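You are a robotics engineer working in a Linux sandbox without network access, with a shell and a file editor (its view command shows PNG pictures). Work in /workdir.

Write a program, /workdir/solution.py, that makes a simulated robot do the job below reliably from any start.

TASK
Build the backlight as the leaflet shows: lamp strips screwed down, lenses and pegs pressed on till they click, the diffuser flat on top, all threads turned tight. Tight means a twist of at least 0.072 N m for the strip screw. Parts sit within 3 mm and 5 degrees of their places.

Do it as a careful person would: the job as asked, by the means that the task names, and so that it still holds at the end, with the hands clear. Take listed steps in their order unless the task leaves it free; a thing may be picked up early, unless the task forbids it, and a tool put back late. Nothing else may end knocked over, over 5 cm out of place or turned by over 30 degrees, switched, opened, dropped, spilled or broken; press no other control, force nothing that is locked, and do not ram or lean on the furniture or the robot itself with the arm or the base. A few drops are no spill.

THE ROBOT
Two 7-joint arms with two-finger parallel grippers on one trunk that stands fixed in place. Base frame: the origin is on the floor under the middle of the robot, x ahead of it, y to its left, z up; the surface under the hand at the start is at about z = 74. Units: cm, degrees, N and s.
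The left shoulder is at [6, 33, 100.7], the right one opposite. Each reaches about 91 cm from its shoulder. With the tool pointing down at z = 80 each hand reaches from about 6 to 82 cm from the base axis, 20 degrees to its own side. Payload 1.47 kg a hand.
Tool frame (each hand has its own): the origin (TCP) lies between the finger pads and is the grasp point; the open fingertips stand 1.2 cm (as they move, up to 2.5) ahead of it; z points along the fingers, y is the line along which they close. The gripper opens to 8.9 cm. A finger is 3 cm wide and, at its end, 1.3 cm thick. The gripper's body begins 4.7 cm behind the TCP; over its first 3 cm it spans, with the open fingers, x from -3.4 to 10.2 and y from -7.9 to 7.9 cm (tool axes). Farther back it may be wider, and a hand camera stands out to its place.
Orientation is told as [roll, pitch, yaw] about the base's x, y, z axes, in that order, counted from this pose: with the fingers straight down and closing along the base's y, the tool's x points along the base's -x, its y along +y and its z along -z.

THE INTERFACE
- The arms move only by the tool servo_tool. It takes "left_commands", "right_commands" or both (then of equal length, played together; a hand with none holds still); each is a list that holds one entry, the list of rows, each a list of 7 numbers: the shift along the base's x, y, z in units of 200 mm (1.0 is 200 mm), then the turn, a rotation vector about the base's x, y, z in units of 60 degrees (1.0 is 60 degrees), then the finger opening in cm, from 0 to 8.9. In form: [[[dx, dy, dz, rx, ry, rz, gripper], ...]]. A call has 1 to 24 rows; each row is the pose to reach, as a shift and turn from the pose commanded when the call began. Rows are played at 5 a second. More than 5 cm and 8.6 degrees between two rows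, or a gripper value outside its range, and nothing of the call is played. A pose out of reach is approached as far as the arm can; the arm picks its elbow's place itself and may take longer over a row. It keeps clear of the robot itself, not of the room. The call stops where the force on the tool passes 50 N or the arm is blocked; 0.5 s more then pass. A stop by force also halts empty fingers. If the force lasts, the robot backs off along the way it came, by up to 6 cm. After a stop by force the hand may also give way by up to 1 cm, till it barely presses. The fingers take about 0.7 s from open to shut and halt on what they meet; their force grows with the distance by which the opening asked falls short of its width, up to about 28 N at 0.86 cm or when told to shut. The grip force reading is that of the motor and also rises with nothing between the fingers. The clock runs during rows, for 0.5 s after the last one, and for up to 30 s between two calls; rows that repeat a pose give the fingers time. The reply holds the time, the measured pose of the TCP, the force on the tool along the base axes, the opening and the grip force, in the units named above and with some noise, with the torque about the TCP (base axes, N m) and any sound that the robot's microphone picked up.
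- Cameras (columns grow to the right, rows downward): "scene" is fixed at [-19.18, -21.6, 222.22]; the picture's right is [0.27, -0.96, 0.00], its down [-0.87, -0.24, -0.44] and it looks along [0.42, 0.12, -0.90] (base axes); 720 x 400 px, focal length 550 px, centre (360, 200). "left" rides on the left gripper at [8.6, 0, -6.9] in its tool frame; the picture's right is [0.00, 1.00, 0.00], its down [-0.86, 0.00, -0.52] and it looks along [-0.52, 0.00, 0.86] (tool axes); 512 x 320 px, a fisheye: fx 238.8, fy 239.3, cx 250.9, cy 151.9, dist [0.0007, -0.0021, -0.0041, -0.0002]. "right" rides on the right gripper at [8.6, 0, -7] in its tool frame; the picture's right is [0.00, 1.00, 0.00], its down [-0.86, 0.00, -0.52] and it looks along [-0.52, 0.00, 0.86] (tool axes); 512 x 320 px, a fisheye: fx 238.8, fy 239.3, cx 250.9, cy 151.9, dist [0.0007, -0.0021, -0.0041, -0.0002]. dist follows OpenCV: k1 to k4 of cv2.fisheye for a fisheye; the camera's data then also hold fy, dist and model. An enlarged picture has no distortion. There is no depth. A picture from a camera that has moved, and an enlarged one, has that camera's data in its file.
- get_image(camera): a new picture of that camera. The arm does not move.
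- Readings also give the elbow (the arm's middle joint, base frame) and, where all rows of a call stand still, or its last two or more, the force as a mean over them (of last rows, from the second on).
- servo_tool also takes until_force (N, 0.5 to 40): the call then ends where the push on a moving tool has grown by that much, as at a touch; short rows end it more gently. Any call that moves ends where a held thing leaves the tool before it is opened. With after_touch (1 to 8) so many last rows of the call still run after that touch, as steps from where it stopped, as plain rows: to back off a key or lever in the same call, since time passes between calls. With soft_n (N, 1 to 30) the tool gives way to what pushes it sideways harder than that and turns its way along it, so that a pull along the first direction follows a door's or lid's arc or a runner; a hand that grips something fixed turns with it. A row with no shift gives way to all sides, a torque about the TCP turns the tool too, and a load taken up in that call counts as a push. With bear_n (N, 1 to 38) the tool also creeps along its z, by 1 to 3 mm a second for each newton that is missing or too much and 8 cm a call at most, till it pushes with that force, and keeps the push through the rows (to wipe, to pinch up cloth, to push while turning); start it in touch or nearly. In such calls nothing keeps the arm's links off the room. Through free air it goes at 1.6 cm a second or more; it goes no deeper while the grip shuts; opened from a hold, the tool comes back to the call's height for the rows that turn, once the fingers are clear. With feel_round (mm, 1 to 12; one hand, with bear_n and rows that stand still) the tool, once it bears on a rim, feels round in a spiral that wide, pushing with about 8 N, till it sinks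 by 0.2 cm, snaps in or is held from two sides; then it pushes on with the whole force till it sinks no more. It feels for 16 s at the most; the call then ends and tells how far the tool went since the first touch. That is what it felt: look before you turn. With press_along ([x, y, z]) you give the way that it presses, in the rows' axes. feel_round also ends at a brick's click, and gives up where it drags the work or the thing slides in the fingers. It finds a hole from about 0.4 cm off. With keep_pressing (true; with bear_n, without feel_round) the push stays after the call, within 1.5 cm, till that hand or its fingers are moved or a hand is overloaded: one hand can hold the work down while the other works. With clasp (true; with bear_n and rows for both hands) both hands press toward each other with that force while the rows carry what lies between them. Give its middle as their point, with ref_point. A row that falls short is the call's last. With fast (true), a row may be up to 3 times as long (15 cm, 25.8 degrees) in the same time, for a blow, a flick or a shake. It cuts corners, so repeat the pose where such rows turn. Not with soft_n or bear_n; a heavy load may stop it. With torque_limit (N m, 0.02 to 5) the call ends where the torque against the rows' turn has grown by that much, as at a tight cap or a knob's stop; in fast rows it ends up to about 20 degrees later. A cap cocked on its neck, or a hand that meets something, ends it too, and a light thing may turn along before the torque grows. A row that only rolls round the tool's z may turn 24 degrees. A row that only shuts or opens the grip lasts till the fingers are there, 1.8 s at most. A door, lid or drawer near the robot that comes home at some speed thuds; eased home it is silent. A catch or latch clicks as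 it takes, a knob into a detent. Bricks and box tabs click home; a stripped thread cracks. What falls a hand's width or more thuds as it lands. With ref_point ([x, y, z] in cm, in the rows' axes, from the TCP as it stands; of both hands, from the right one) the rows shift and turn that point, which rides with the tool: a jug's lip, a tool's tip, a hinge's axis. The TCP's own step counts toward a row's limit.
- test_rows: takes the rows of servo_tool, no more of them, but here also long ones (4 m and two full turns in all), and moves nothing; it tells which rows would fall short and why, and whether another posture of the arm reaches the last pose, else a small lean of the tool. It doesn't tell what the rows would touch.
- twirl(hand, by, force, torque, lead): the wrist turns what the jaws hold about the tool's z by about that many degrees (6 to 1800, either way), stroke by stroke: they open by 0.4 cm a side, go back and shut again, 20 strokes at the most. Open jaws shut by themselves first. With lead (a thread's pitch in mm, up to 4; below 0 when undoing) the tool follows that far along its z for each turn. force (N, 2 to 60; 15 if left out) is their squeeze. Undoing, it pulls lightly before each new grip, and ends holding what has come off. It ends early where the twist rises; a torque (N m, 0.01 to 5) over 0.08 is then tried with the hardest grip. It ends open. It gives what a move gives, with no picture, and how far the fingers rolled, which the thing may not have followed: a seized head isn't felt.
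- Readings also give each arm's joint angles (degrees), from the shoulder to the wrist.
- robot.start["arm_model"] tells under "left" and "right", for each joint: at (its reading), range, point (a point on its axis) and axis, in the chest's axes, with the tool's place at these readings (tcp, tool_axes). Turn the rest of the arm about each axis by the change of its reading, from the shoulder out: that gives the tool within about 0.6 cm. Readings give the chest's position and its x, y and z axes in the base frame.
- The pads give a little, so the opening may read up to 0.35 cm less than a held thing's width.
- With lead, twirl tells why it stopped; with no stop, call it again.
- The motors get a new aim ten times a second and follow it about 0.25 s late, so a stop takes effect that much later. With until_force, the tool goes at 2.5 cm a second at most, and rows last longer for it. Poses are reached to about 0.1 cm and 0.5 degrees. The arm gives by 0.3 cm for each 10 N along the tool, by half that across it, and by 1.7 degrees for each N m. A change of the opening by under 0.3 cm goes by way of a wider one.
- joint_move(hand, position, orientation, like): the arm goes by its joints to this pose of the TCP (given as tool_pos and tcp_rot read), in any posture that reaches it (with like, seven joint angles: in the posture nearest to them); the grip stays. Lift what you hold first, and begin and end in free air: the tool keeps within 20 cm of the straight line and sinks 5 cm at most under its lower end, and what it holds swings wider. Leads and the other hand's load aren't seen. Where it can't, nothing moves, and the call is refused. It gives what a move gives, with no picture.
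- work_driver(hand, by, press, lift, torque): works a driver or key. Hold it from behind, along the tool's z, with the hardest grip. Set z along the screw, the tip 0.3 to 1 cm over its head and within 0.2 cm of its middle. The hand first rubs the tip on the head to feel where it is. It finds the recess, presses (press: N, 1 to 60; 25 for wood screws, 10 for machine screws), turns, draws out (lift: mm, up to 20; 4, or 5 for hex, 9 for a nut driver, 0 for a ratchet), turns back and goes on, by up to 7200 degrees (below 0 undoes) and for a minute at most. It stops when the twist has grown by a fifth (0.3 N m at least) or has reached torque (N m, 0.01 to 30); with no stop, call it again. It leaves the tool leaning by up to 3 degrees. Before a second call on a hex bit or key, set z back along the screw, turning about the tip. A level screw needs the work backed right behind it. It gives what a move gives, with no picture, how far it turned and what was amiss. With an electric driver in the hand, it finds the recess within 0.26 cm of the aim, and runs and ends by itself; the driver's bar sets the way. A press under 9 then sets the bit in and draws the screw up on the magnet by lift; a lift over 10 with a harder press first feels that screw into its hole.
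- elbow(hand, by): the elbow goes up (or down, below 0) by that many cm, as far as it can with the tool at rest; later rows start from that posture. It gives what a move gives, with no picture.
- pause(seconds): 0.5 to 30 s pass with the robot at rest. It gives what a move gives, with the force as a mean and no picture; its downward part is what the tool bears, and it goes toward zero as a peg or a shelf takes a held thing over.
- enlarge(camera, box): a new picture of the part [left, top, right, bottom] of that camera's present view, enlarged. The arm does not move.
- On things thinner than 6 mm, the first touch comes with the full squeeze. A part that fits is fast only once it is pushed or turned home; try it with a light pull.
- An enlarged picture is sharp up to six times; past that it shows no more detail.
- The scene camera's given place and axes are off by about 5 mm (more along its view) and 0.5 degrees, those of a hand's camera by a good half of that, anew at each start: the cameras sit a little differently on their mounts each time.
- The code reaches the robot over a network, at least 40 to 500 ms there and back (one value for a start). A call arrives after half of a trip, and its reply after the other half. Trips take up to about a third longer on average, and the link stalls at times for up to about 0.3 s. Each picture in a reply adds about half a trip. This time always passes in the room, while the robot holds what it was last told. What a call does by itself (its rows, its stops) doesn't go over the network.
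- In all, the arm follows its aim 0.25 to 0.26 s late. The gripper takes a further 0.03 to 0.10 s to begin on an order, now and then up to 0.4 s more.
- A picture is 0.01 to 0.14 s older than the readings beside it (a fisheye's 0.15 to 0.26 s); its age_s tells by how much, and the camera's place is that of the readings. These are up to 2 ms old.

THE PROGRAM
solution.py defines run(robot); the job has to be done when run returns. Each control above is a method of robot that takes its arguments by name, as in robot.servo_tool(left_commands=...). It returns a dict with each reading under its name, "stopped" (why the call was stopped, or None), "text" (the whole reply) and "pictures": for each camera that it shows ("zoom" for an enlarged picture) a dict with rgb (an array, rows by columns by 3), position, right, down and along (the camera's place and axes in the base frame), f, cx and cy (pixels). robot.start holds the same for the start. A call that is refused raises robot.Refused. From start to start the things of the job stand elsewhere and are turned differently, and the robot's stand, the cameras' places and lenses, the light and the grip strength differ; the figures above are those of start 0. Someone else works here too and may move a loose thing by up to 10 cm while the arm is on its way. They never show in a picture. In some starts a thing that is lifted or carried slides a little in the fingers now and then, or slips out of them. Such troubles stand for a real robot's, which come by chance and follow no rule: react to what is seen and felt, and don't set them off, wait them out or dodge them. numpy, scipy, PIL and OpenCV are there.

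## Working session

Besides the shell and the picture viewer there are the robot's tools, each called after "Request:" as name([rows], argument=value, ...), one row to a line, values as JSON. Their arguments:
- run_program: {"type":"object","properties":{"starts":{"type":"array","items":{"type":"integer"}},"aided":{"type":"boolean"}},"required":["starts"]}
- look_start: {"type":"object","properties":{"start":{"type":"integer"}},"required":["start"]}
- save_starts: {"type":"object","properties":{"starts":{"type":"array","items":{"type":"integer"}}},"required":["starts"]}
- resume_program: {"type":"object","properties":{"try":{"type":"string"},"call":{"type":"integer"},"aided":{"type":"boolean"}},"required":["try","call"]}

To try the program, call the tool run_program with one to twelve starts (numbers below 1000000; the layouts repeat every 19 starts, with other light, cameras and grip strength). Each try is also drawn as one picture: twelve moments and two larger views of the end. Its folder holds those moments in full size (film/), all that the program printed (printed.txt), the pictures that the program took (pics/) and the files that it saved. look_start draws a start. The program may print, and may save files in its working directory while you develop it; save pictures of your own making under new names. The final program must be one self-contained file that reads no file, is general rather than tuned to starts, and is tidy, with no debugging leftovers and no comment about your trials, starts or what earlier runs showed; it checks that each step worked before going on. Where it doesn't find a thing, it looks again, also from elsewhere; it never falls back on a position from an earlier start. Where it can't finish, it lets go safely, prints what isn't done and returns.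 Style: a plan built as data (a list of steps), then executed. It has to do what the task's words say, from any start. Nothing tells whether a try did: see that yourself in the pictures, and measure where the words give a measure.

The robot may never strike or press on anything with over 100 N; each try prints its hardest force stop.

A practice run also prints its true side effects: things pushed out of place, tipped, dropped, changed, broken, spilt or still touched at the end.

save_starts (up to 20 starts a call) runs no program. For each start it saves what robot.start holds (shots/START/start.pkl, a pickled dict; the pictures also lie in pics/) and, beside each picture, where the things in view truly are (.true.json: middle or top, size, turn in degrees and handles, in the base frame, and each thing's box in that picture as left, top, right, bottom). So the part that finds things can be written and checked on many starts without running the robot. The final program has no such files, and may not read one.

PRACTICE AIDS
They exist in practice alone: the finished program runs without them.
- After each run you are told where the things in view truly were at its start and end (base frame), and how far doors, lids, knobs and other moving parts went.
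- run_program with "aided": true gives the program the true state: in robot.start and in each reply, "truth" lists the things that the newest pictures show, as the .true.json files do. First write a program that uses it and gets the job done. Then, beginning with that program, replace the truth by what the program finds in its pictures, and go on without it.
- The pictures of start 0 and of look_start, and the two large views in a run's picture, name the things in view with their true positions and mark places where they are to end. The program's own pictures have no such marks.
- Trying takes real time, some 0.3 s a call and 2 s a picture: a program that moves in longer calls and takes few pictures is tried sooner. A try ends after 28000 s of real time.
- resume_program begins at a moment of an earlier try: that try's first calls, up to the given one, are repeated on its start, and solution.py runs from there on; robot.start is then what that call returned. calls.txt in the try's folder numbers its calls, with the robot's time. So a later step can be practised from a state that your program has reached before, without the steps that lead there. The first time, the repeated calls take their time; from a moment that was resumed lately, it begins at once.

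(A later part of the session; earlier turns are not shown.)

View /workdir/tmp/a.png

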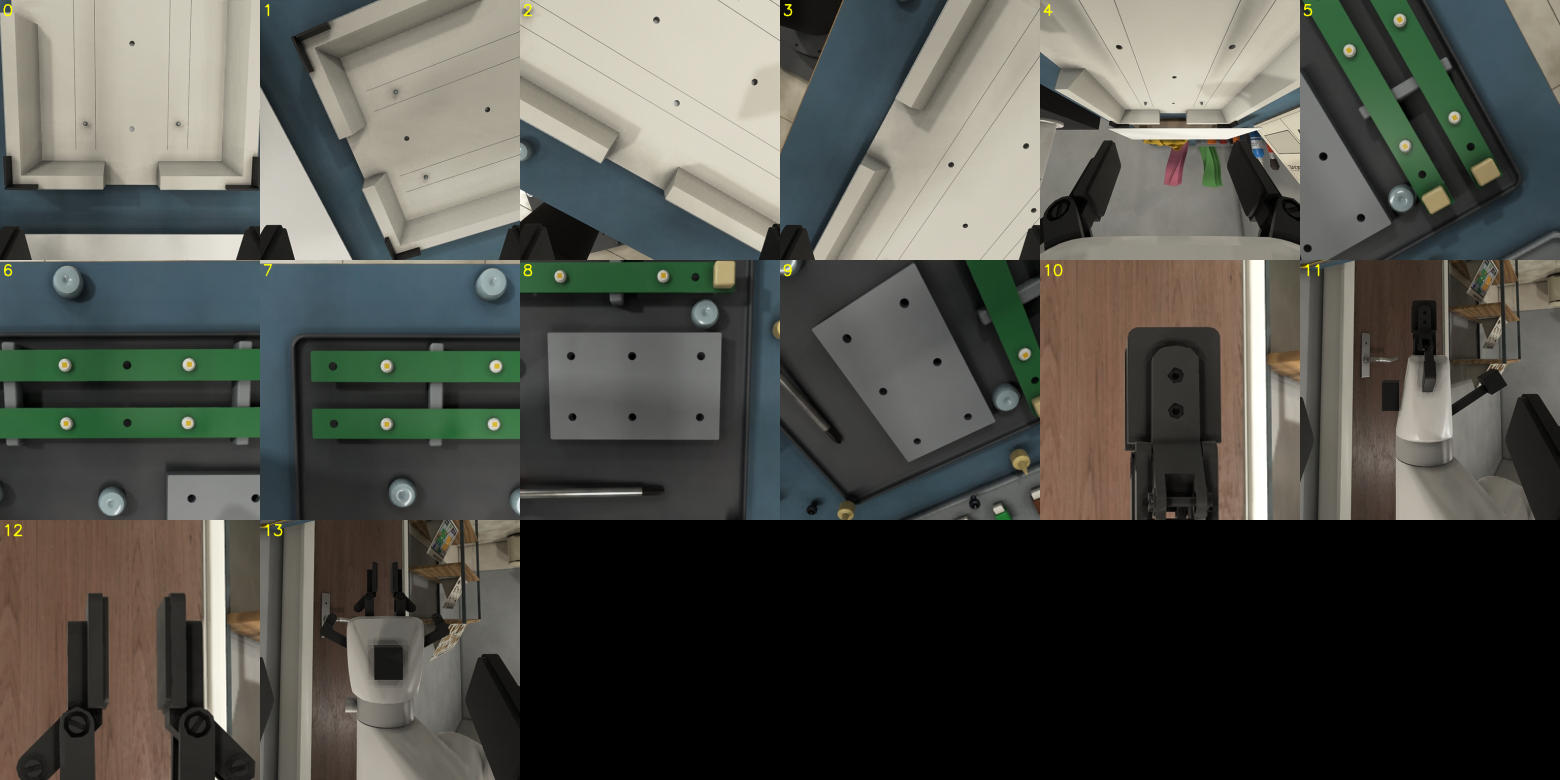

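```bash
cd /workdir && ls && cat src/core0.py
```

```text
ba0.py
kin.py
last.sh
lib0.py
meas.py
mont.py
pics
runs
shots
solution.py
src
start0
tmp
vlib.py
import pickle, time
import numpy as np, cv2
from scipy.spatial.transform import Rotation
from scipy.optimize import least_squares
DOWN=np.diag([-1.,1.,-1.]); UP=np.array([0,0,1.])
T0=time.time()
OUT=open('out.txt','w',buffering=1)
def log(*a): print(*[np.round(x,2).tolist() if isinstance(x,(np.ndarray,float)) else x for x in a],file=OUT)
def axes(rpy): return Rotation.from_euler('xyz',rpy,degrees=True).as_matrix()@DOWN
def unit(v): return v/np.linalg.norm(v)
def wrap(a): return (a+180)%360-180
def tip_length(w): return 5.5*np.sqrt(1-((w-1.8)/11)**2)-3.0
class View:
    def __init__(s,pic,fix=np.zeros(6)):
        s.pic=pic; s.rgb=pic.get('rgb'); C=np.c_[pic['right'],pic['down'],pic['along']]
        s.origin=pic['position']+C@fix[:3]; s.axes=C@Rotation.from_rotvec(fix[3:],degrees=True).as_matrix()
    def project(s,P):
        x,y,z=np.moveaxis((np.asarray(P)-s.origin)@s.axes,-1,0); p=s.pic
        if p.get('model')=='fisheye':
            r=np.hypot(x,y)+1e-9; t=np.arctan2(r,z); k=t*np.polyval([*p['dist'][::-1],1],t*t)/r
            return np.stack([p['cx']+p['f']*k*x,p['cy']+p['fy']*k*y],-1)
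        return np.stack([p['cx']+p['f']*x/z,p['cy']+p['f']*y/z],-1)
class Arm:
    def __init__(s,robot,side):
        s.robot=robot; s.side=side; s.shoulder=np.array([6,33. if side=='left' else -33.,100.7]); s.fix=np.zeros(6); s.shots=[]
        s.read(robot.start); s.aim=s.pos.copy(); s.aim_rpy=s.rpy.copy(); s.grip=8.9 if s.opening>8.5 else s.opening
        pic=robot.start['pictures'][side] if side in robot.start.get('pictures',{}) else robot.get_image(camera=side)['pictures'][side]
        R=axes(s.rpy)
        s.mount=View(dict(pic,position=(pic['position']-s.pos)@R,**{k:pic[k]@R for k in('right','down','along')}))
    def azimuth(s,p): return np.degrees(np.arctan2(p[1]-s.shoulder[1],p[0]-s.shoulder[0]))
    def read(s,r):
        s.reply=r; g=lambda k:np.array(r[f'{s.side}_{k}'],float)
        s.pos,s.rpy,s.force,s.opening,s.joints=g('tool_pos'),g('tcp_rot'),g('contact_force'),float(g('opening')),g('joint angles')
        near=s.azimuth(s.pos)-180+s.joints[6]*(1 if s.side=='left' else -1)
        s.rpy[2]=near+wrap(s.rpy[2]-near)
        return r
    def sync(s,r):
        s.read(r); s.aim=s.pos.copy(); s.aim_rpy=s.rpy.copy(); return r
    def rows(s,stops,step=4.8,hold=1):
        poses=[]; a=np.r_[s.aim,s.aim_rpy,s.grip]
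        for b in stops:
            n=int(max(1,np.ceil(np.linalg.norm((b-a)[:3])/step),np.ceil(np.abs((b-a)[3:6]).sum()/8.4)))
            poses+=[np.r_[(a+(b-a)*(i+1)/n)[:6],b[6]] for i in range(n)]; a=b
        return poses+[a]*hold
    def play(s,poses,**kw):
        for k in range(0,len(poses),20):
            part=poses[k:k+20] if len(poses)-k>24 else poses[k:]
            rows=[[*((q[:3]-s.aim)/20),*(Rotation.from_matrix(axes(q[3:6])@axes(s.aim_rpy).T).as_rotvec(degrees=True)/60),q[6]] for q in part]
            r=s.read(s.robot.servo_tool(**{s.side+'_commands':[np.array(rows).tolist()]},**kw))
            s.aim,s.aim_rpy,s.grip=part[-1][:3].copy(),part[-1][3:6].copy(),part[-1][6]
            if r['stopped'] or set(kw)-{'until_force'}: s.sync(r)
            if r['stopped'] or len(poses)-k<=24: return r
    def pose(s,pos=None,rpy=None,grip=None):
        pos=s.aim if pos is None else np.array(pos,float)
        if rpy is None: rpy=s.aim_rpy
        else:
            rpy=np.array(rpy,float); mid=s.azimuth(pos)-180; rpy[2]=mid+wrap(rpy[2]-mid)
        return np.r_[pos,rpy,s.grip if grip is None else grip]
    def move(s,pos=None,rpy=None,grip=None,step=4.8,hold=1,**kw):
        return s.play(s.rows([s.pose(pos,rpy,grip)],step,hold),**kw)
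    def shift(s,d,**kw): return s.move(s.aim+d,**kw)
    def settle(s,pos,tol=0.05,tries=5,w=(1,1,0.5)):
        for k in range(tries):
            e=np.array(pos)-s.pos
            if np.linalg.norm(e*w)<tol: break
            s.shift(e*0.6,hold=0)
        log('  settle',k,np.array(pos)-s.pos)
    def zoom(s,P,size,tag=''):
        R=axes(s.rpy); c=(np.array(P)-s.pos)@R
        u,v=s.mount.project(c); half=max(14,0.5*size*239/np.linalg.norm(c-s.mount.origin))
        box=np.clip([u-half,v-half,u+half,v+half],0,[512,320,512,320])
        r=s.robot.enlarge(camera=s.side,box=[int(round(x)) for x in box]); pic=r['pictures']['zoom']
        s.shots.append(dict(tag=tag,pic=pic,pos=s.pos.copy(),rpy=s.rpy.copy(),P=np.array(P),side=s.side,opening=s.opening,truth=r.get('truth')))
        return View(pic,s.fix)
    def peer(s,P,dist,yaw,lean=0,**kw):
        rpy=[0,19-lean,yaw]; R=axes(rpy); d=R@unit(s.mount.axes@[0,-0.21,1])
        return s.move(np.array(P)-d*dist-R@s.mount.origin,rpy,**kw)
    def say(s,t):
        extra=[l for l in s.reply['text'].split('\n') if not l.startswith(('left','right','chest','time'))]
        log(t,s.reply.get('time'),s.pos,s.rpy,'F',s.force,'M',s.reply[s.side+'_moment'],'w',s.opening,s.reply[s.side+'_grip_force'],bool(s.reply['stopped']),[e[:260] for e in extra if 'changed by as much' not in e],'rt',time.time()-T0)
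def save(*arms): pickle.dump([x for a in arms for x in a.shots],open('shots.pkl','wb'))
```

```bash
cd /workdir && cat vlib.py && cat ba0.py && cat src/e7.py
```

```text
import pickle,numpy as np,cv2
from scipy.spatial.transform import Rotation
from scipy.optimize import least_squares,minimize
from scipy.ndimage import map_coordinates
DOWN=np.diag([-1.,1.,-1.]); UP=np.array([0,0,1.])
def axes(rpy): return Rotation.from_euler('xyz',rpy,degrees=True).as_matrix()@DOWN
def unit(v): return v/np.linalg.norm(v,axis=-1,keepdims=True)
class View:
    def __init__(s,pic,fix=np.zeros(6)):
        s.pic=pic; s.rgb=pic.get('rgb'); C=np.c_[pic['right'],pic['down'],pic['along']]
        s.origin=pic['position']+C@fix[:3]; s.axes=C@Rotation.from_rotvec(fix[3:],degrees=True).as_matrix(); s._g={}
    def project(s,P):
        x,y,z=np.moveaxis((np.asarray(P)-s.origin)@s.axes,-1,0); p=s.pic
        if p.get('model')=='fisheye':
            r=np.hypot(x,y)+1e-9; t=np.arctan2(r,z); k=t*np.polyval([*p['dist'][::-1],1],t*t)/r
            return np.stack([p['cx']+p['f']*k*x,p['cy']+p['fy']*k*y],-1)
        return np.stack([p['cx']+p['f']*x/z,p['cy']+p['f']*y/z],-1)
    def ray(s,uv):
        uv=np.asarray(uv,float); p=s.pic
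        return unit(np.stack([(uv[...,0]-p['cx'])/p['f'],(uv[...,1]-p['cy'])/p['f'],np.ones(uv.shape[:-1])],-1))@s.axes.T
    def onz(s,uv,z):
        d=s.ray(uv); return s.origin+d*((z-s.origin[2])/d[...,2])[...,None]
    def grad(s,sig):
        if sig not in s._g:
            f=cv2.GaussianBlur(np.log(s.rgb.astype(np.float32)+20),(0,0),sig)
            s._g[sig]=[cv2.Sobel(f,-1,1,0)*sig*2.5/8,cv2.Sobel(f,-1,0,1)*sig*2.5/8]
        return s._g[sig]
def sample(im,uv):
    sh=uv.shape[:-1]; uv=uv.reshape(-1,uv.shape[-2],2).astype(np.float32)
    return cv2.remap(im,uv[...,0],uv[...,1],cv2.INTER_LINEAR).reshape(*sh,-1)
def contour(view,prof,base,axis=UP,n=48,creases=True):
    """3D offsets of the visible edges of a body of revolution, and their tangents"""
    r,h=np.array(prof,float).T; c=view.origin-base
    e1=unit(c-axis*(c@axis)); e2=np.cross(axis,e1); cr,ch=c@e1,c@axis
    t=np.arange(n)*2*np.pi/n; rad=np.outer(np.cos(t),e1)+np.outer(np.sin(t),e2); tan=np.cross(axis,rad)
    dr,dh=np.diff(r),np.diff(h)
    k=(dh*r[:-1]+dr*(ch-h[:-1]))
    front=np.outer(dh*cr,np.cos(t))>k[:,None]
    P=[];T=[]
    for i in range(1,len(r)-1):
        m=(front[i-1]|front[i]) if creases else front[i-1]^front[i]
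        m&=np.arange(n)%max(1,round(r.max()/r[i]))==0
        P.append(rad[m]*r[i]+axis*h[i]); T.append(tan[m])
    for i in np.flatnonzero(abs(k)<abs(dh*cr)):
        ca=k[i]/(dh[i]*cr); m=max(1,round(np.hypot(dr[i],dh[i])*n/(2*np.pi*r.max()))); f=(np.arange(m)+0.5)/m
        for sg in(-1,1):
            d=e1*ca+e2*sg*np.sqrt(1-ca*ca)
            P.append(np.outer(r[i]+f*dr[i],d)+np.outer(h[i]+f*dh[i],axis)); T.append(np.tile(unit(d*dr[i]+axis*dh[i]),(m,1)))
    P=np.concatenate(P);T=np.concatenate(T)
    Q=P+unit(c-P)*np.linspace(0.03,3,60)[:,None,None]; qh=Q@axis; qr=np.linalg.norm(Q-qh[...,None]*axis,axis=-1)
    seen=~(qr<np.interp(qh,h+np.arange(len(h))*1e-6,r,0,0)-0.02).any(0)
    return P[seen],T[seen]
def draw(view,P,im=None,col=(255,0,0)):
    im=(255*(view.rgb/255)**0.7).astype(np.uint8) if im is None else im
    for u,v in view.project(P): cv2.circle(im,(int(u*16),int(v*16)),16,col,-1,cv2.LINE_AA,4)
    return im
def response(view,P,T,sig):
    uv=view.project(P); d=unit(view.project(P+T*0.01)-uv); gx,gy=view.grad(sig)
    return np.linalg.norm(sample(gx,uv)*d[...,1:]-sample(gy,uv)*d[...,:1],axis=-1)
import pickle,numpy as np,cv2
from lib0 import *
from scipy.optimize import least_squares
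L=pickle.load(open('runs/005_start4/log.pkl','rb'))
print(L[0]['zk'].keys())
def ortho(pic,c,z,half,res):
    n=int(2*half/res); g=(np.arange(n)-(n-1)/2)*res
    X,Y=np.meshgrid(c[0]+g,c[1]+g,indexing='ij')
    uv=proj(pic,np.c_[X.ravel(),Y.ravel(),np.full(n*n,z)]).astype(np.float32).reshape(n,n,2)
    return cv2.remap(pic['rgb'],uv[...,0],uv[...,1],cv2.INTER_CUBIC),X,Y
P0=np.array([[38.3,-6,74.6],[46.3,-6,74.6],[42.3,-2,74.6],[42.3,-10,74.6]])
def hole(pic,P):
    im,X,Y=ortho(pic,P,P[2],1.3,0.01); g=im.mean(2)
    bg=np.median(g); m=(g<cv2.medianBlur(g.astype(np.uint8),121)*0.85).astype(np.uint8)
    m=cv2.morphologyEx(m,cv2.MORPH_OPEN,np.ones((9,9)))
    cs,_=cv2.findContours(m,cv2.RETR_EXTERNAL,cv2.CHAIN_APPROX_NONE)
    c=max(cs,key=cv2.contourArea); (u,v),r=cv2.minEnclosingCircle(c)
    # edge refine
    a=np.linspace(0,2*np.pi,48,endpoint=False); rr=np.arange(r-8,r+8,0.5)
    pr=cv2.remap(g.astype(np.float32),(u+np.outer(np.cos(a),rr)).astype(np.float32),(v+np.outer(np.sin(a),rr)).astype(np.float32),cv2.INTER_LINEAR)
    d=np.maximum(np.gradient(pr,axis=1),1e-3)**3; re=(d*rr).sum(1)/d.sum(1)
    s=np.linalg.lstsq(np.c_[np.cos(a),np.sin(a),np.ones(48)],re,rcond=None)[0]
    u+=s[0]; v+=s[1]
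    return proj(pic,[X[0,0]+v*0.01,Y[0,0]+u*0.01,P[2]])[0],s[2]*0.02
for h in('right','left'):
    obs=[]
    for l in L:
        if l['h']==h and l['tag']=='cal':
            o=[hole(l['pic'],P) for P in P0]
            obs.append((l['pic'],np.array([a for a,_ in o])))
            p=np.array(l['read'][h+'_tool_pos']); R=rpy(*l['read'][h+'_tcp_rot']); pic=l['pic']
            C=np.c_[pic['right'],pic['down'],pic['along']]
            print(np.round([d for _,d in o],3),(C.T@(p-pic['position'])).round(2),Rot.from_matrix(R.T@C).as_rotvec(degrees=True).round(2))
    def res(x):
        out=[]
        for pic,uv in obs:
            C=np.c_[pic['right'],pic['down'],pic['along']]; C2=C@Rot.from_rotvec(x[3:6],degrees=True).as_matrix()
            q=dict(pic,position=pic['position']+C@x[:3],right=C2[:,0],down=C2[:,1],along=C2[:,2])
            out.append(((proj(q,x[6:].reshape(4,3))-uv)/pic['f']*24).ravel())
        return np.concatenate(out)
    s=least_squares(res,np.r_[np.zeros(6),P0.ravel()])
    print(h,s.x[:6].round(3),'\n',s.x[6:].reshape(4,3).round(3),s.fun.std())
    print(np.sqrt(np.diag(np.linalg.inv(s.jac.T@s.jac)))[:9]*s.fun.std())
    print(s.fun.reshape(-1,8).round(3))
def heading(h): return np.array([np.cos(np.radians(h)),np.sin(np.radians(h)),0])
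def padpose(arm,P,head,th,w,depth=2.3,psi=35,near=None):
    a=heading(head); b=np.cross(UP,a); th,psi=np.radians([th,psi])
    at=a*np.cos(th)-UP*np.sin(th); n=a*np.sin(th)+UP*np.cos(th); z=at*np.cos(psi)+b*np.sin(psi)
    R=np.c_[np.cross(n,z),n,z]; rpy=Rotation.from_matrix(R@DOWN).as_euler('xyz',degrees=True)
    near=head-420; rpy[2]=near+wrap(rpy[2]-near)
    return np.r_[P+n*w/2+z*(depth-tip_length(w)),rpy,w]
def run(robot):
    L,R=Arm(robot,'left'),Arm(robot,'right')
    T={t['name']:t for t in robot.start['truth']}
    D=np.array(T['diffuser plate']['centre']); D[2]=77; h=wrap(T['diffuser plate']['yaw']+180); C=np.array(T['backlight pan']['centre']); C[2]=77.2; g=T['backlight pan']['yaw']+180
    def snap(tag):
        r=robot.get_image(camera='left'); log('   ',tag,[(t['centre'],t['yaw'],t['tilt'],t['foot_top_z']) for t in r['truth'] if 'diff' in t['name']],R.joints)
    L.move([40,15,105],[0,0,-180]); L.move([45,min(12,D[1]+55),105],[45,0,-270+0]) if False else L.move([45,D[1]+50,100],[0,-25,-270+360-360]) if False else None
    L.move([42,D[1]+52,102],[0,-15,-90])
    off=5.5
    P=D-heading(h)*17.45-heading(h+90)*off
    R.move([40,-50,100],[0,0,-200]); R.say('turn')
    pre=padpose(R,P-heading(h)*3.5+UP*8,h,35,8.9)
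    R.play(R.rows([np.r_[35,-58,100,0,0,-370,8.9],pre])); R.say('pre'); snap('pre')
    R.play(R.rows([padpose(R,P-heading(h)*3.5-UP*0.0,h,30,8.9),padpose(R,P-UP*0.3,h,30,8.9)],2),until_force=6); R.say('under'); snap('under')
    def lift(phi): return P+heading(h)*31*(1-np.cos(np.radians(phi)))+UP*31*np.sin(np.radians(phi))
    R.play(R.rows([padpose(R,lift(f),h,30-f/5,8.9) for f in(1,3,6,10,15,20,25)],1.5)); R.say('lifted'); snap('lifted')
    R.play([padpose(R,lift(25),h,25,w) for w in(8,7,6,5,4,3,2,1,0.3,0,0,0)]); R.say('shut'); snap('shut')
    R.zoom(R.pos,10,'held')
    Q=C-heading(g)*17.45-heading(g+90)*off
    def carry(f,z):
        hh=h+(g-h)*f; c=D+(C-D)*f
        return padpose(R,c-heading(hh)*(17.45*np.cos(np.radians(25)))-heading(hh+90)*off+UP*z,hh,25,0)
    R.play(R.rows([padpose(R,lift(25)+UP*7,h,25,0)],2)); R.say('up'); snap('up')
    R.play(R.rows([carry(f,20) for f in np.linspace(0,1,10)],2.5)); R.say('carried'); snap('carried')
    def down(phi,back=0): return Q+heading(g)*(34.9*(1-np.cos(np.radians(phi)))-back)+UP*34.9*np.sin(np.radians(phi))
    R.play(R.rows([padpose(R,down(25,0.5)+UP*3,g,25,0)],2)); R.say('over'); snap('over')
    R.play(R.rows([padpose(R,down(25,0.5)-UP*0,g,25,0)],1),until_force=4); R.say('set'); snap('set')
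    R.play([padpose(R,down(25,0.5),g,25,w) for w in(0.5,1,2,3,4,5,6,7,8,8.9)]); R.say('open'); snap('open')
    R.play(R.rows([padpose(R,down(f,0.5),g,25+(25-f)*1.1,8.9) for f in(22,19,16,13,10,7,5)],1.5)); R.say('low'); snap('low')
    R.play(R.rows([padpose(R,down(5,0.5)-UP*k*0.6-heading(g)*k*0.85,g,50,8.9) for k in(1,2,3)],0.5),until_force=5); R.say('out'); snap('out')
    R.shift(-heading(g)*2+UP*1); R.shift([0,0,10]); snap('end')
    save(L,R)
```

```bash
cd /workdir && cat src/e1.py; echo ------; cat src/e3.py; echo ------; cat src/e4.py; echo ------; cat src/e6.py; echo -----; cat mont.py last.sh; cat kin.py
```

```text
def run(robot):
    L,R=Arm(robot,'left'),Arm(robot,'right')
    R.move([35,-50,100],[0,0,-90]); C=np.array([42.33,-6.05,0])
    for y,v in((32.3,4.5),(35.7,-4.5)):
        L.move([44.8,y,84],[0,0,-180],2.7)
        L.move([44.8,y,78.8]); L.settle([44.8,y,78.8])
        L.move([44.8,y,77.85],step=0.5,until_force=5); L.say('down')
        L.move(grip=1.0,hold=2); L.say('grip'); p=L.pos.copy()
        L.shift([0,0,6]); L.say('up'); L.zoom(L.pos-[0,0,2],14,'held')
        T=C+[v+(p[1]-y)*0,-(p[0]-44.8),0]
        L.move(T+[0,0,84],[0,0,-270]); L.move(T+[0,0,78.3]); L.settle(T+[0,0,78.3]); L.say('over'); L.zoom(L.pos-[0,0,2],14,'over')
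        L.move(T+[0,0,77.2],step=0.3,until_force=4); L.say('touch')
        L.move(grip=2.7,hold=2); L.say('open')
        L.shift([0,0,8])
        L.zoom(C+[v,12,75],10,'placed')
    save(L,R)
------
def run(robot):
    L,R=Arm(robot,'left'),Arm(robot,'right')
    L.move([38,45,100],[0,0,-90]); L.say('park')
    R.peer([42,-14,74],36,-120,hold=2); R.say('over')
    r=robot.get_image(camera='right'); R.shots.append(dict(tag='fish',pic=r['pictures']['right'],truth=r.get('truth')))
    for a,pts in((R,[(33,-10,-90),(59,-10,-180),(59,-33,-180),(33,-33,-90)]),(L,[(33,36,-90),(59,36,-180),(59,13,-180),(33,13,-180)])):
        for x,y,yaw in pts:
            a.peer([x,y,74],32,yaw,hold=2); a.say('view'); log(a.joints); a.zoom([x,y,74],27,'survey')
        if a is R: R.move([38,-45,100],[0,0,-90])
    save(L,R)
------
def ortho(view,c,half,res):
    n=int(2*half/res); g=(np.arange(n)-(n-1)/2)*res
    X,Y=np.meshgrid(c[0]+g,c[1]+g,indexing='ij')
    uv=view.project(np.stack([X,Y,np.full_like(X,c[2])],-1)).astype(np.float32)
    return cv2.remap(view.rgb,uv[...,0],uv[...,1],cv2.INTER_CUBIC),X,Y
def spot(view,c,kind):
    im,X,Y=ortho(view,c,0.9,0.01); f=cv2.GaussianBlur(im.astype(np.float32),(0,0),1.5)
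    if kind=='led': m=(f[...,0]-f[...,2]>0.35*f[...,0])&(f[...,0]>f[...,1])
    else: m=f.mean(2)<np.median(f.mean(2))*0.85
    m=cv2.morphologyEx(m.astype(np.uint8),cv2.MORPH_OPEN,np.ones((7,7)))
    cs,_=cv2.findContours(m,cv2.RETR_EXTERNAL,cv2.CHAIN_APPROX_NONE)
    (u,v),r=cv2.minEnclosingCircle(max(cs,key=cv2.contourArea))
    log(kind,X[0,0]+v*.01,Y[0,0]+u*.01,r*.02)
    return np.array([X[0,0]+v*.01,Y[0,0]+u*.01,0])
def pick(L,S,yaw,w,ztip,g):
    S=np.array([*S,0]); z=ztip+2.5
    L.move(L.pos*[1,1,0]+[0,0,84]); L.move(S+[0,0,84],[0,0,yaw],w)
    L.move(S+[0,0,z+2]); L.zoom(S+[0,0,ztip],4,'pre')
    L.move(S+[0,0,z],step=1.5,until_force=6); L.settle(S+[0,0,z],0.07,3); L.say('down')
    L.move(grip=g,hold=2); L.say('grip'); d=(S+[0,0,ztip]-L.pos)@axes(L.rpy); log(d)
    L.shift([0,0,6]); L.say('up'); L.zoom(L.pos-[0,0,2.5],4,'held'); return np.array([d[0],0,0])
def run(robot):
    L,R=Arm(robot,'left'),None; C=np.array([42.2,-5.9,0]); L.fix=np.array([-0.023,0.038,0.5,-0.023,-0.036,0.047])
    for k in range(3):
        r=L.sync(robot.twirl(hand='left',by=720,force=20,torque=0.1,lead=0.5)); L.say('twirl'); L.zoom(L.pos-[0,0,3],4,'twirl')
        if r['stopped'] or r['fingers rolled']<600: break
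    L.grip=2.0
    d=pick(L,[35.8,27.7],-90,3.2,74.7,0.8)
    T=C+[-4.5,3.6,0]-axes([0,0,-90])@d
    L.move(T+[0,0,84],[0,0,-90]); L.move(T+[0,0,80.5],hold=3)
    T=spot(L.zoom(T+[0,0,76],5,'led'),T+[0,0,75.36],'led')-axes([0,0,-90])@d
    L.move(T+[0,0,78.5]); L.settle(T+[0,0,78.5]); L.say('over'); L.zoom(L.pos-[0,0,3],4,'over')
    L.move(T+[0,0,77.4],step=0.2,until_force=3); L.say('touch')
    for n in (6,12,18,25):
        L.move(hold=6,bear_n=n); L.say(f'bear{n}')
    L.zoom(L.pos-[0,0,3],4,'pressed'); L.move(grip=2.8); L.shift([0,0,2]); L.zoom(T+[0,0,75.5],4,'lens')
    d=pick(L,[30.4,16.8],-90,2.6,75.2,0.3)
    T=C+[0,4.5,0]-axes([0,0,-90])@d
    L.move(T+[0,0,84],[0,0,-90]); L.move(T+[0,0,80],hold=3)
    T=spot(L.zoom(T+[0,0,75.5],5,'hole'),T+[0,0,74.88],'hole')-axes([0,0,-90])@d
    L.move(T+[0,0,78.5]); L.settle(T+[0,0,78.5]); L.say('over'); L.zoom(L.pos-[0,0,3],4,'over')
    L.move(T+[0,0,77.2],step=0.2,until_force=3); L.say('touch')
    for n in (6,12,18,25):
        L.move(hold=6,bear_n=n); L.say(f'bear{n}')
    L.zoom(L.pos-[0,0,3],4,'pressed'); L.move(grip=2.8); L.shift([0,0,2]); L.zoom(T+[0,0,75.5],4,'peg')
    save(L)
------
def ortho(view,c,half,res):
    n=int(2*half/res); g=(np.arange(n)-(n-1)/2)*res
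    X,Y=np.meshgrid(c[0]+g,c[1]+g,indexing='ij')
    uv=view.project(np.stack([X,Y,np.full_like(X,c[2])],-1)).astype(np.float32)
    return cv2.remap(view.rgb,uv[...,0],uv[...,1],cv2.INTER_CUBIC),X,Y
def spot(view,c,kind):
    im,X,Y=ortho(view,c,0.6,0.01); f=cv2.GaussianBlur(im.astype(np.float32),(0,0),1.5)
    if kind=='led': m=(f[...,0]-f[...,2]>0.35*f[...,0])&(f[...,0]>f[...,1])
    elif kind=='shole': m=f[...,1]<np.median(f[...,1])*0.7
    else: m=f.mean(2)<np.median(f.mean(2))*0.85
    m=cv2.morphologyEx(m.astype(np.uint8),cv2.MORPH_OPEN,np.ones((7,7)))
    cs,_=cv2.findContours(m,cv2.RETR_EXTERNAL,cv2.CHAIN_APPROX_NONE)
    (u,v),r=cv2.minEnclosingCircle(max(cs,key=cv2.contourArea))
    log(kind,X[0,0]+v*.01,Y[0,0]+u*.01,r*.02)
    return np.array([X[0,0]+v*.01,Y[0,0]+u*.01,0])
def pick(L,S,yaw,w,ztip,g):
    S=np.array([*S,0]); z=ztip+2.5
    L.move(L.pos*[1,1,0]+[0,0,84]); L.move(S+[0,0,84],[0,0,yaw],w)
    L.move(S+[0,0,z+2]); L.zoom(S+[0,0,ztip],4,'pre')
    L.move(S+[0,0,z],step=1.5,until_force=6); L.settle(S+[0,0,z],0.07,3); L.say('down')
    L.move(grip=g,hold=2); L.say('grip'); d=(S+[0,0,ztip]-L.pos)@axes(L.rpy); log(d)
    L.shift([0,0,6]); L.say('up'); L.zoom(L.pos-[0,0,2.5],4,'held'); return np.array([d[0],0,0])
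def tr(L,tag):
    L.zoom(L.pos-[0,0,3],3.5,tag)
    t=L.shots[-1]['truth']; log('   ',[{k:v for k,v in x.items() if k not in('box','size','name')} for x in t if 'screw' in x['name'] and 'driver' not in x['name']])
def insert(L,T,d,yaw):
    L.move(T+[0,0,84],[0,0,yaw]); L.move(T+[0,0,79.5],hold=3)
    T=spot(L.zoom(T+[0,0,75.6],4,'hole'),T+[0,0,75.1],'shole')-axes([0,0,yaw])@d
    L.move(T+[0,0,78.45]); L.settle(T+[0,0,78.45]); L.say('over')
    L.move(T+[0,0,77.4],step=0.2,until_force=3); L.say('touch'); tr(L,'touch')
def run(robot):
    L,R=Arm(robot,'left'),Arm(robot,'right'); C=np.array([42.33,-6.05,0]); L.fix=np.array([-0.023,0.038,0.5,-0.023,-0.036,0.047]); R.fix=np.array([-0.214,-0.38,0.18,0.09,-0.093,0.499])
    d=pick(L,[59.2,12.2],-117,2.2,74.62,0.2)
    L.move([42,8,92],[0,0,-180],hold=2)
    R.peer([42,8,89],14,-90,lean=0) if False else None
    insert(L,C+[4.5,0,0],d,-90)
    r=L.sync(robot.twirl(hand='left',by=1080,force=20,torque=0.1,lead=0.8)); L.say('twirl'); tr(L,'twirl'); L.grip=L.opening
    L.shift([0,0,-0.7],step=0.2,until_force=2); L.say('strip'); L.shift([0,0,0.04]); L.say('up')
    for k in range(4):
        r=L.sync(robot.twirl(hand='left',by=400,force=20,torque=0.1,lead=0.1)); L.say('twirl'); tr(L,'twirl')
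        if r['stopped']: break
    L.grip=L.opening
    L.move(rpy=[0,0,-250],hold=2); L.say('back')
    L.move(grip=0,hold=3); L.say('shut')
    for k in range(6):
        L.move(rpy=L.aim_rpy+[0,0,-15],hold=0); L.say('more')
        if k%2: tr(L,'more')
    L.move(grip=2,hold=2)
    d=pick(L,[64.7,24.6],-117,2.2,75.4,0.2)
    insert(L,C+[-4.5,0,0],d,-90)
    az=L.azimuth(L.pos); P=L.pos.copy()
    for k in range(7):
        end=az-335; turn=L.aim_rpy[2]-end; n=int(np.ceil(turn/23.5)); Z=max(P[2]-turn/360*0.08,77.66)
        rows=[[*(np.array([P[0]-L.aim[0],P[1]-L.aim[1],Z-L.aim[2]])*(i+1)/n/20),0,0,-turn*(i+1)/n/60,0] for i in range(n)]; P[2]=Z
        r=L.sync(robot.servo_tool(left_commands=[rows],torque_limit=0.08)); L.say('stroke'); tr(L,'stroke')
        if r['stopped']: break
        turn=310; n=14
        rows=[[0,0,0,0,0,0,1.6]]+[[0,0,0,0,0,turn*(i+1)/n/60,1.6] for i in range(n)]; rows+=[rows[-1],rows[-1][:6]+[0]]
        r=L.sync(robot.servo_tool(left_commands=[rows])); L.say('back')
    save(L)
-----
import sys,cv2,numpy as np,os
def mont(files,out,cols=3,size=512,rot=False):
    ims=[]
    for f in files:
        im=cv2.imread(f) if isinstance(f,str) else f
        if rot: im=np.ascontiguousarray(im[::-1,::-1])
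        s=size/max(im.shape[:2]); im=cv2.resize(im,None,fx=s,fy=s,interpolation=cv2.INTER_AREA if s<1 else cv2.INTER_CUBIC)
        if isinstance(f,str): cv2.putText(im,os.path.basename(f)[:-4],(3,14),0,0.5,(0,255,255),1)
        ims.append(im)
    H=max(i.shape[0] for i in ims); W=max(i.shape[1] for i in ims)
    rows=-(-len(ims)//cols); M=np.zeros((rows*H,cols*W,3),np.uint8)
    for k,i in enumerate(ims): M[k//cols*H:k//cols*H+i.shape[0],k%cols*W:k%cols*W+i.shape[1]]=i
    cv2.imwrite(out,M)
if __name__=='__main__':
    a=sys.argv[1:]; rot=False
    if a[0]=='-r': rot=True; a=a[1:]
    mont(a[3:],a[0],int(a[1]),int(a[2]),rot)
#!/bin/bash
# show the newest run's log and a montage of its zooms
d=$(ls -dt /workdir/runs/*/ | head -1); echo $d; cat $d/out.txt | cut -c1-${W:-420}; tail -n 12 $d/printed.txt
cd $d/pics; ls *zoom.png >/dev/null 2>&1 && python3 /workdir/mont.py /workdir/tmp/a.png ${1:-4} ${2:-380} $(ls *zoom.png | tail -${3:-12})
import pickle,numpy as np
from scipy.spatial.transform import Rotation as Rot
UP=np.array([0,0,1.]); DOWN=np.diag([-1.,1.,-1.])
S=pickle.load(open('/workdir/shots/4/start.pkl','rb'))
def fk(side,q):
    m=S['arm_model'][side]; R=np.eye(3); t=np.array([0,0,100.7]); P=[];A=[]
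    for p,a,q0,qi in zip(m['point'],m['axis'],m['at'],q):
        p=np.array(p);a=np.array(a); P.append(R@p+t); A.append(R@a)
        r=Rot.from_rotvec(a*(qi-q0),degrees=True).as_matrix(); t=t+R@(p-r@p); R=R@r
    return R@m['tcp']+t,R@np.array(m['tool_axes']).T,np.array(P),np.array(A)
def ik(side,q,p,R,n=60):
    q=np.array(q,float); lo,hi=np.array(S['arm_model'][side]['range']).T
    for i in range(n):
        p0,R0,P,A=fk(side,q); e=np.r_[p-p0,30*Rot.from_matrix(R@R0.T).as_rotvec()]
        if np.linalg.norm(e)<0.01: break
        J=np.vstack([np.cross(A,p0-P).T,30*A.T]); e*=min(1,5/np.linalg.norm(e))
        q=np.clip(q+np.degrees(J.T@np.linalg.solve(J@J.T+np.eye(6)*2,e)),lo,hi)
    return q,np.linalg.norm(e)
def pad(head,th,psi,flip=1):
    a=np.array([np.cos(np.radians(head)),np.sin(np.radians(head)),0]); b=np.cross(UP,a); th,psi=np.radians([th,psi])
    at=a*np.cos(th)-UP*np.sin(th); n=a*np.sin(th)+UP*np.cos(th); z=at*np.cos(psi)+b*np.sin(psi)
    return np.c_[flip*np.cross(n,z),flip*n,z]
def axes(rpy): return Rot.from_euler('xyz',rpy,degrees=True).as_matrix()@DOWN
if __name__=='__main__':
  for plate,pan in(([38,-47.1,0],[38.2,-15.7]),([38.9,-43.9,-8],[37.3,-11]),([42.7,-38.1,3],[39.3,-5.4]),([43.9,-58.7,5],[42.3,-26])):
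    for flip in(1,-1):
      for psi in(20,40):
        print(plate,flip,psi)
        h=plate[2]; E=np.array([plate[0]-17.45*np.cos(np.radians(h)),plate[1]-17.45*np.sin(np.radians(h)),77])
        q=np.array(S['arm_model']['right']['at']); q[6]=(150 if flip==1 else 0)
        q,_=ik('right',q,E+[5,-12,10],axes([0,0,-70 if flip==1 else 110]),200)
        F=np.array([pan[0],pan[1]-17.45,77.2])
        for p,R in((E,pad(h,50,psi,flip)),(E+[1,0,10],pad(h,17,psi,flip)),(E+[8,0,18],pad(45,17,psi,flip)),(F+[0,1,10],pad(90,17,psi,flip)),(F,pad(90,58,psi,flip))):
            q,e=ik('right',q,p-R[:,2]*1.5,R,200); P=fk('right',q)[2]
            print('   ',q.round(),round(e,2),'elbow',P[3].round(),'wrist',P[4].round(),'cam',(p-R[:,2]*9+R[:,0]*10).round())
```

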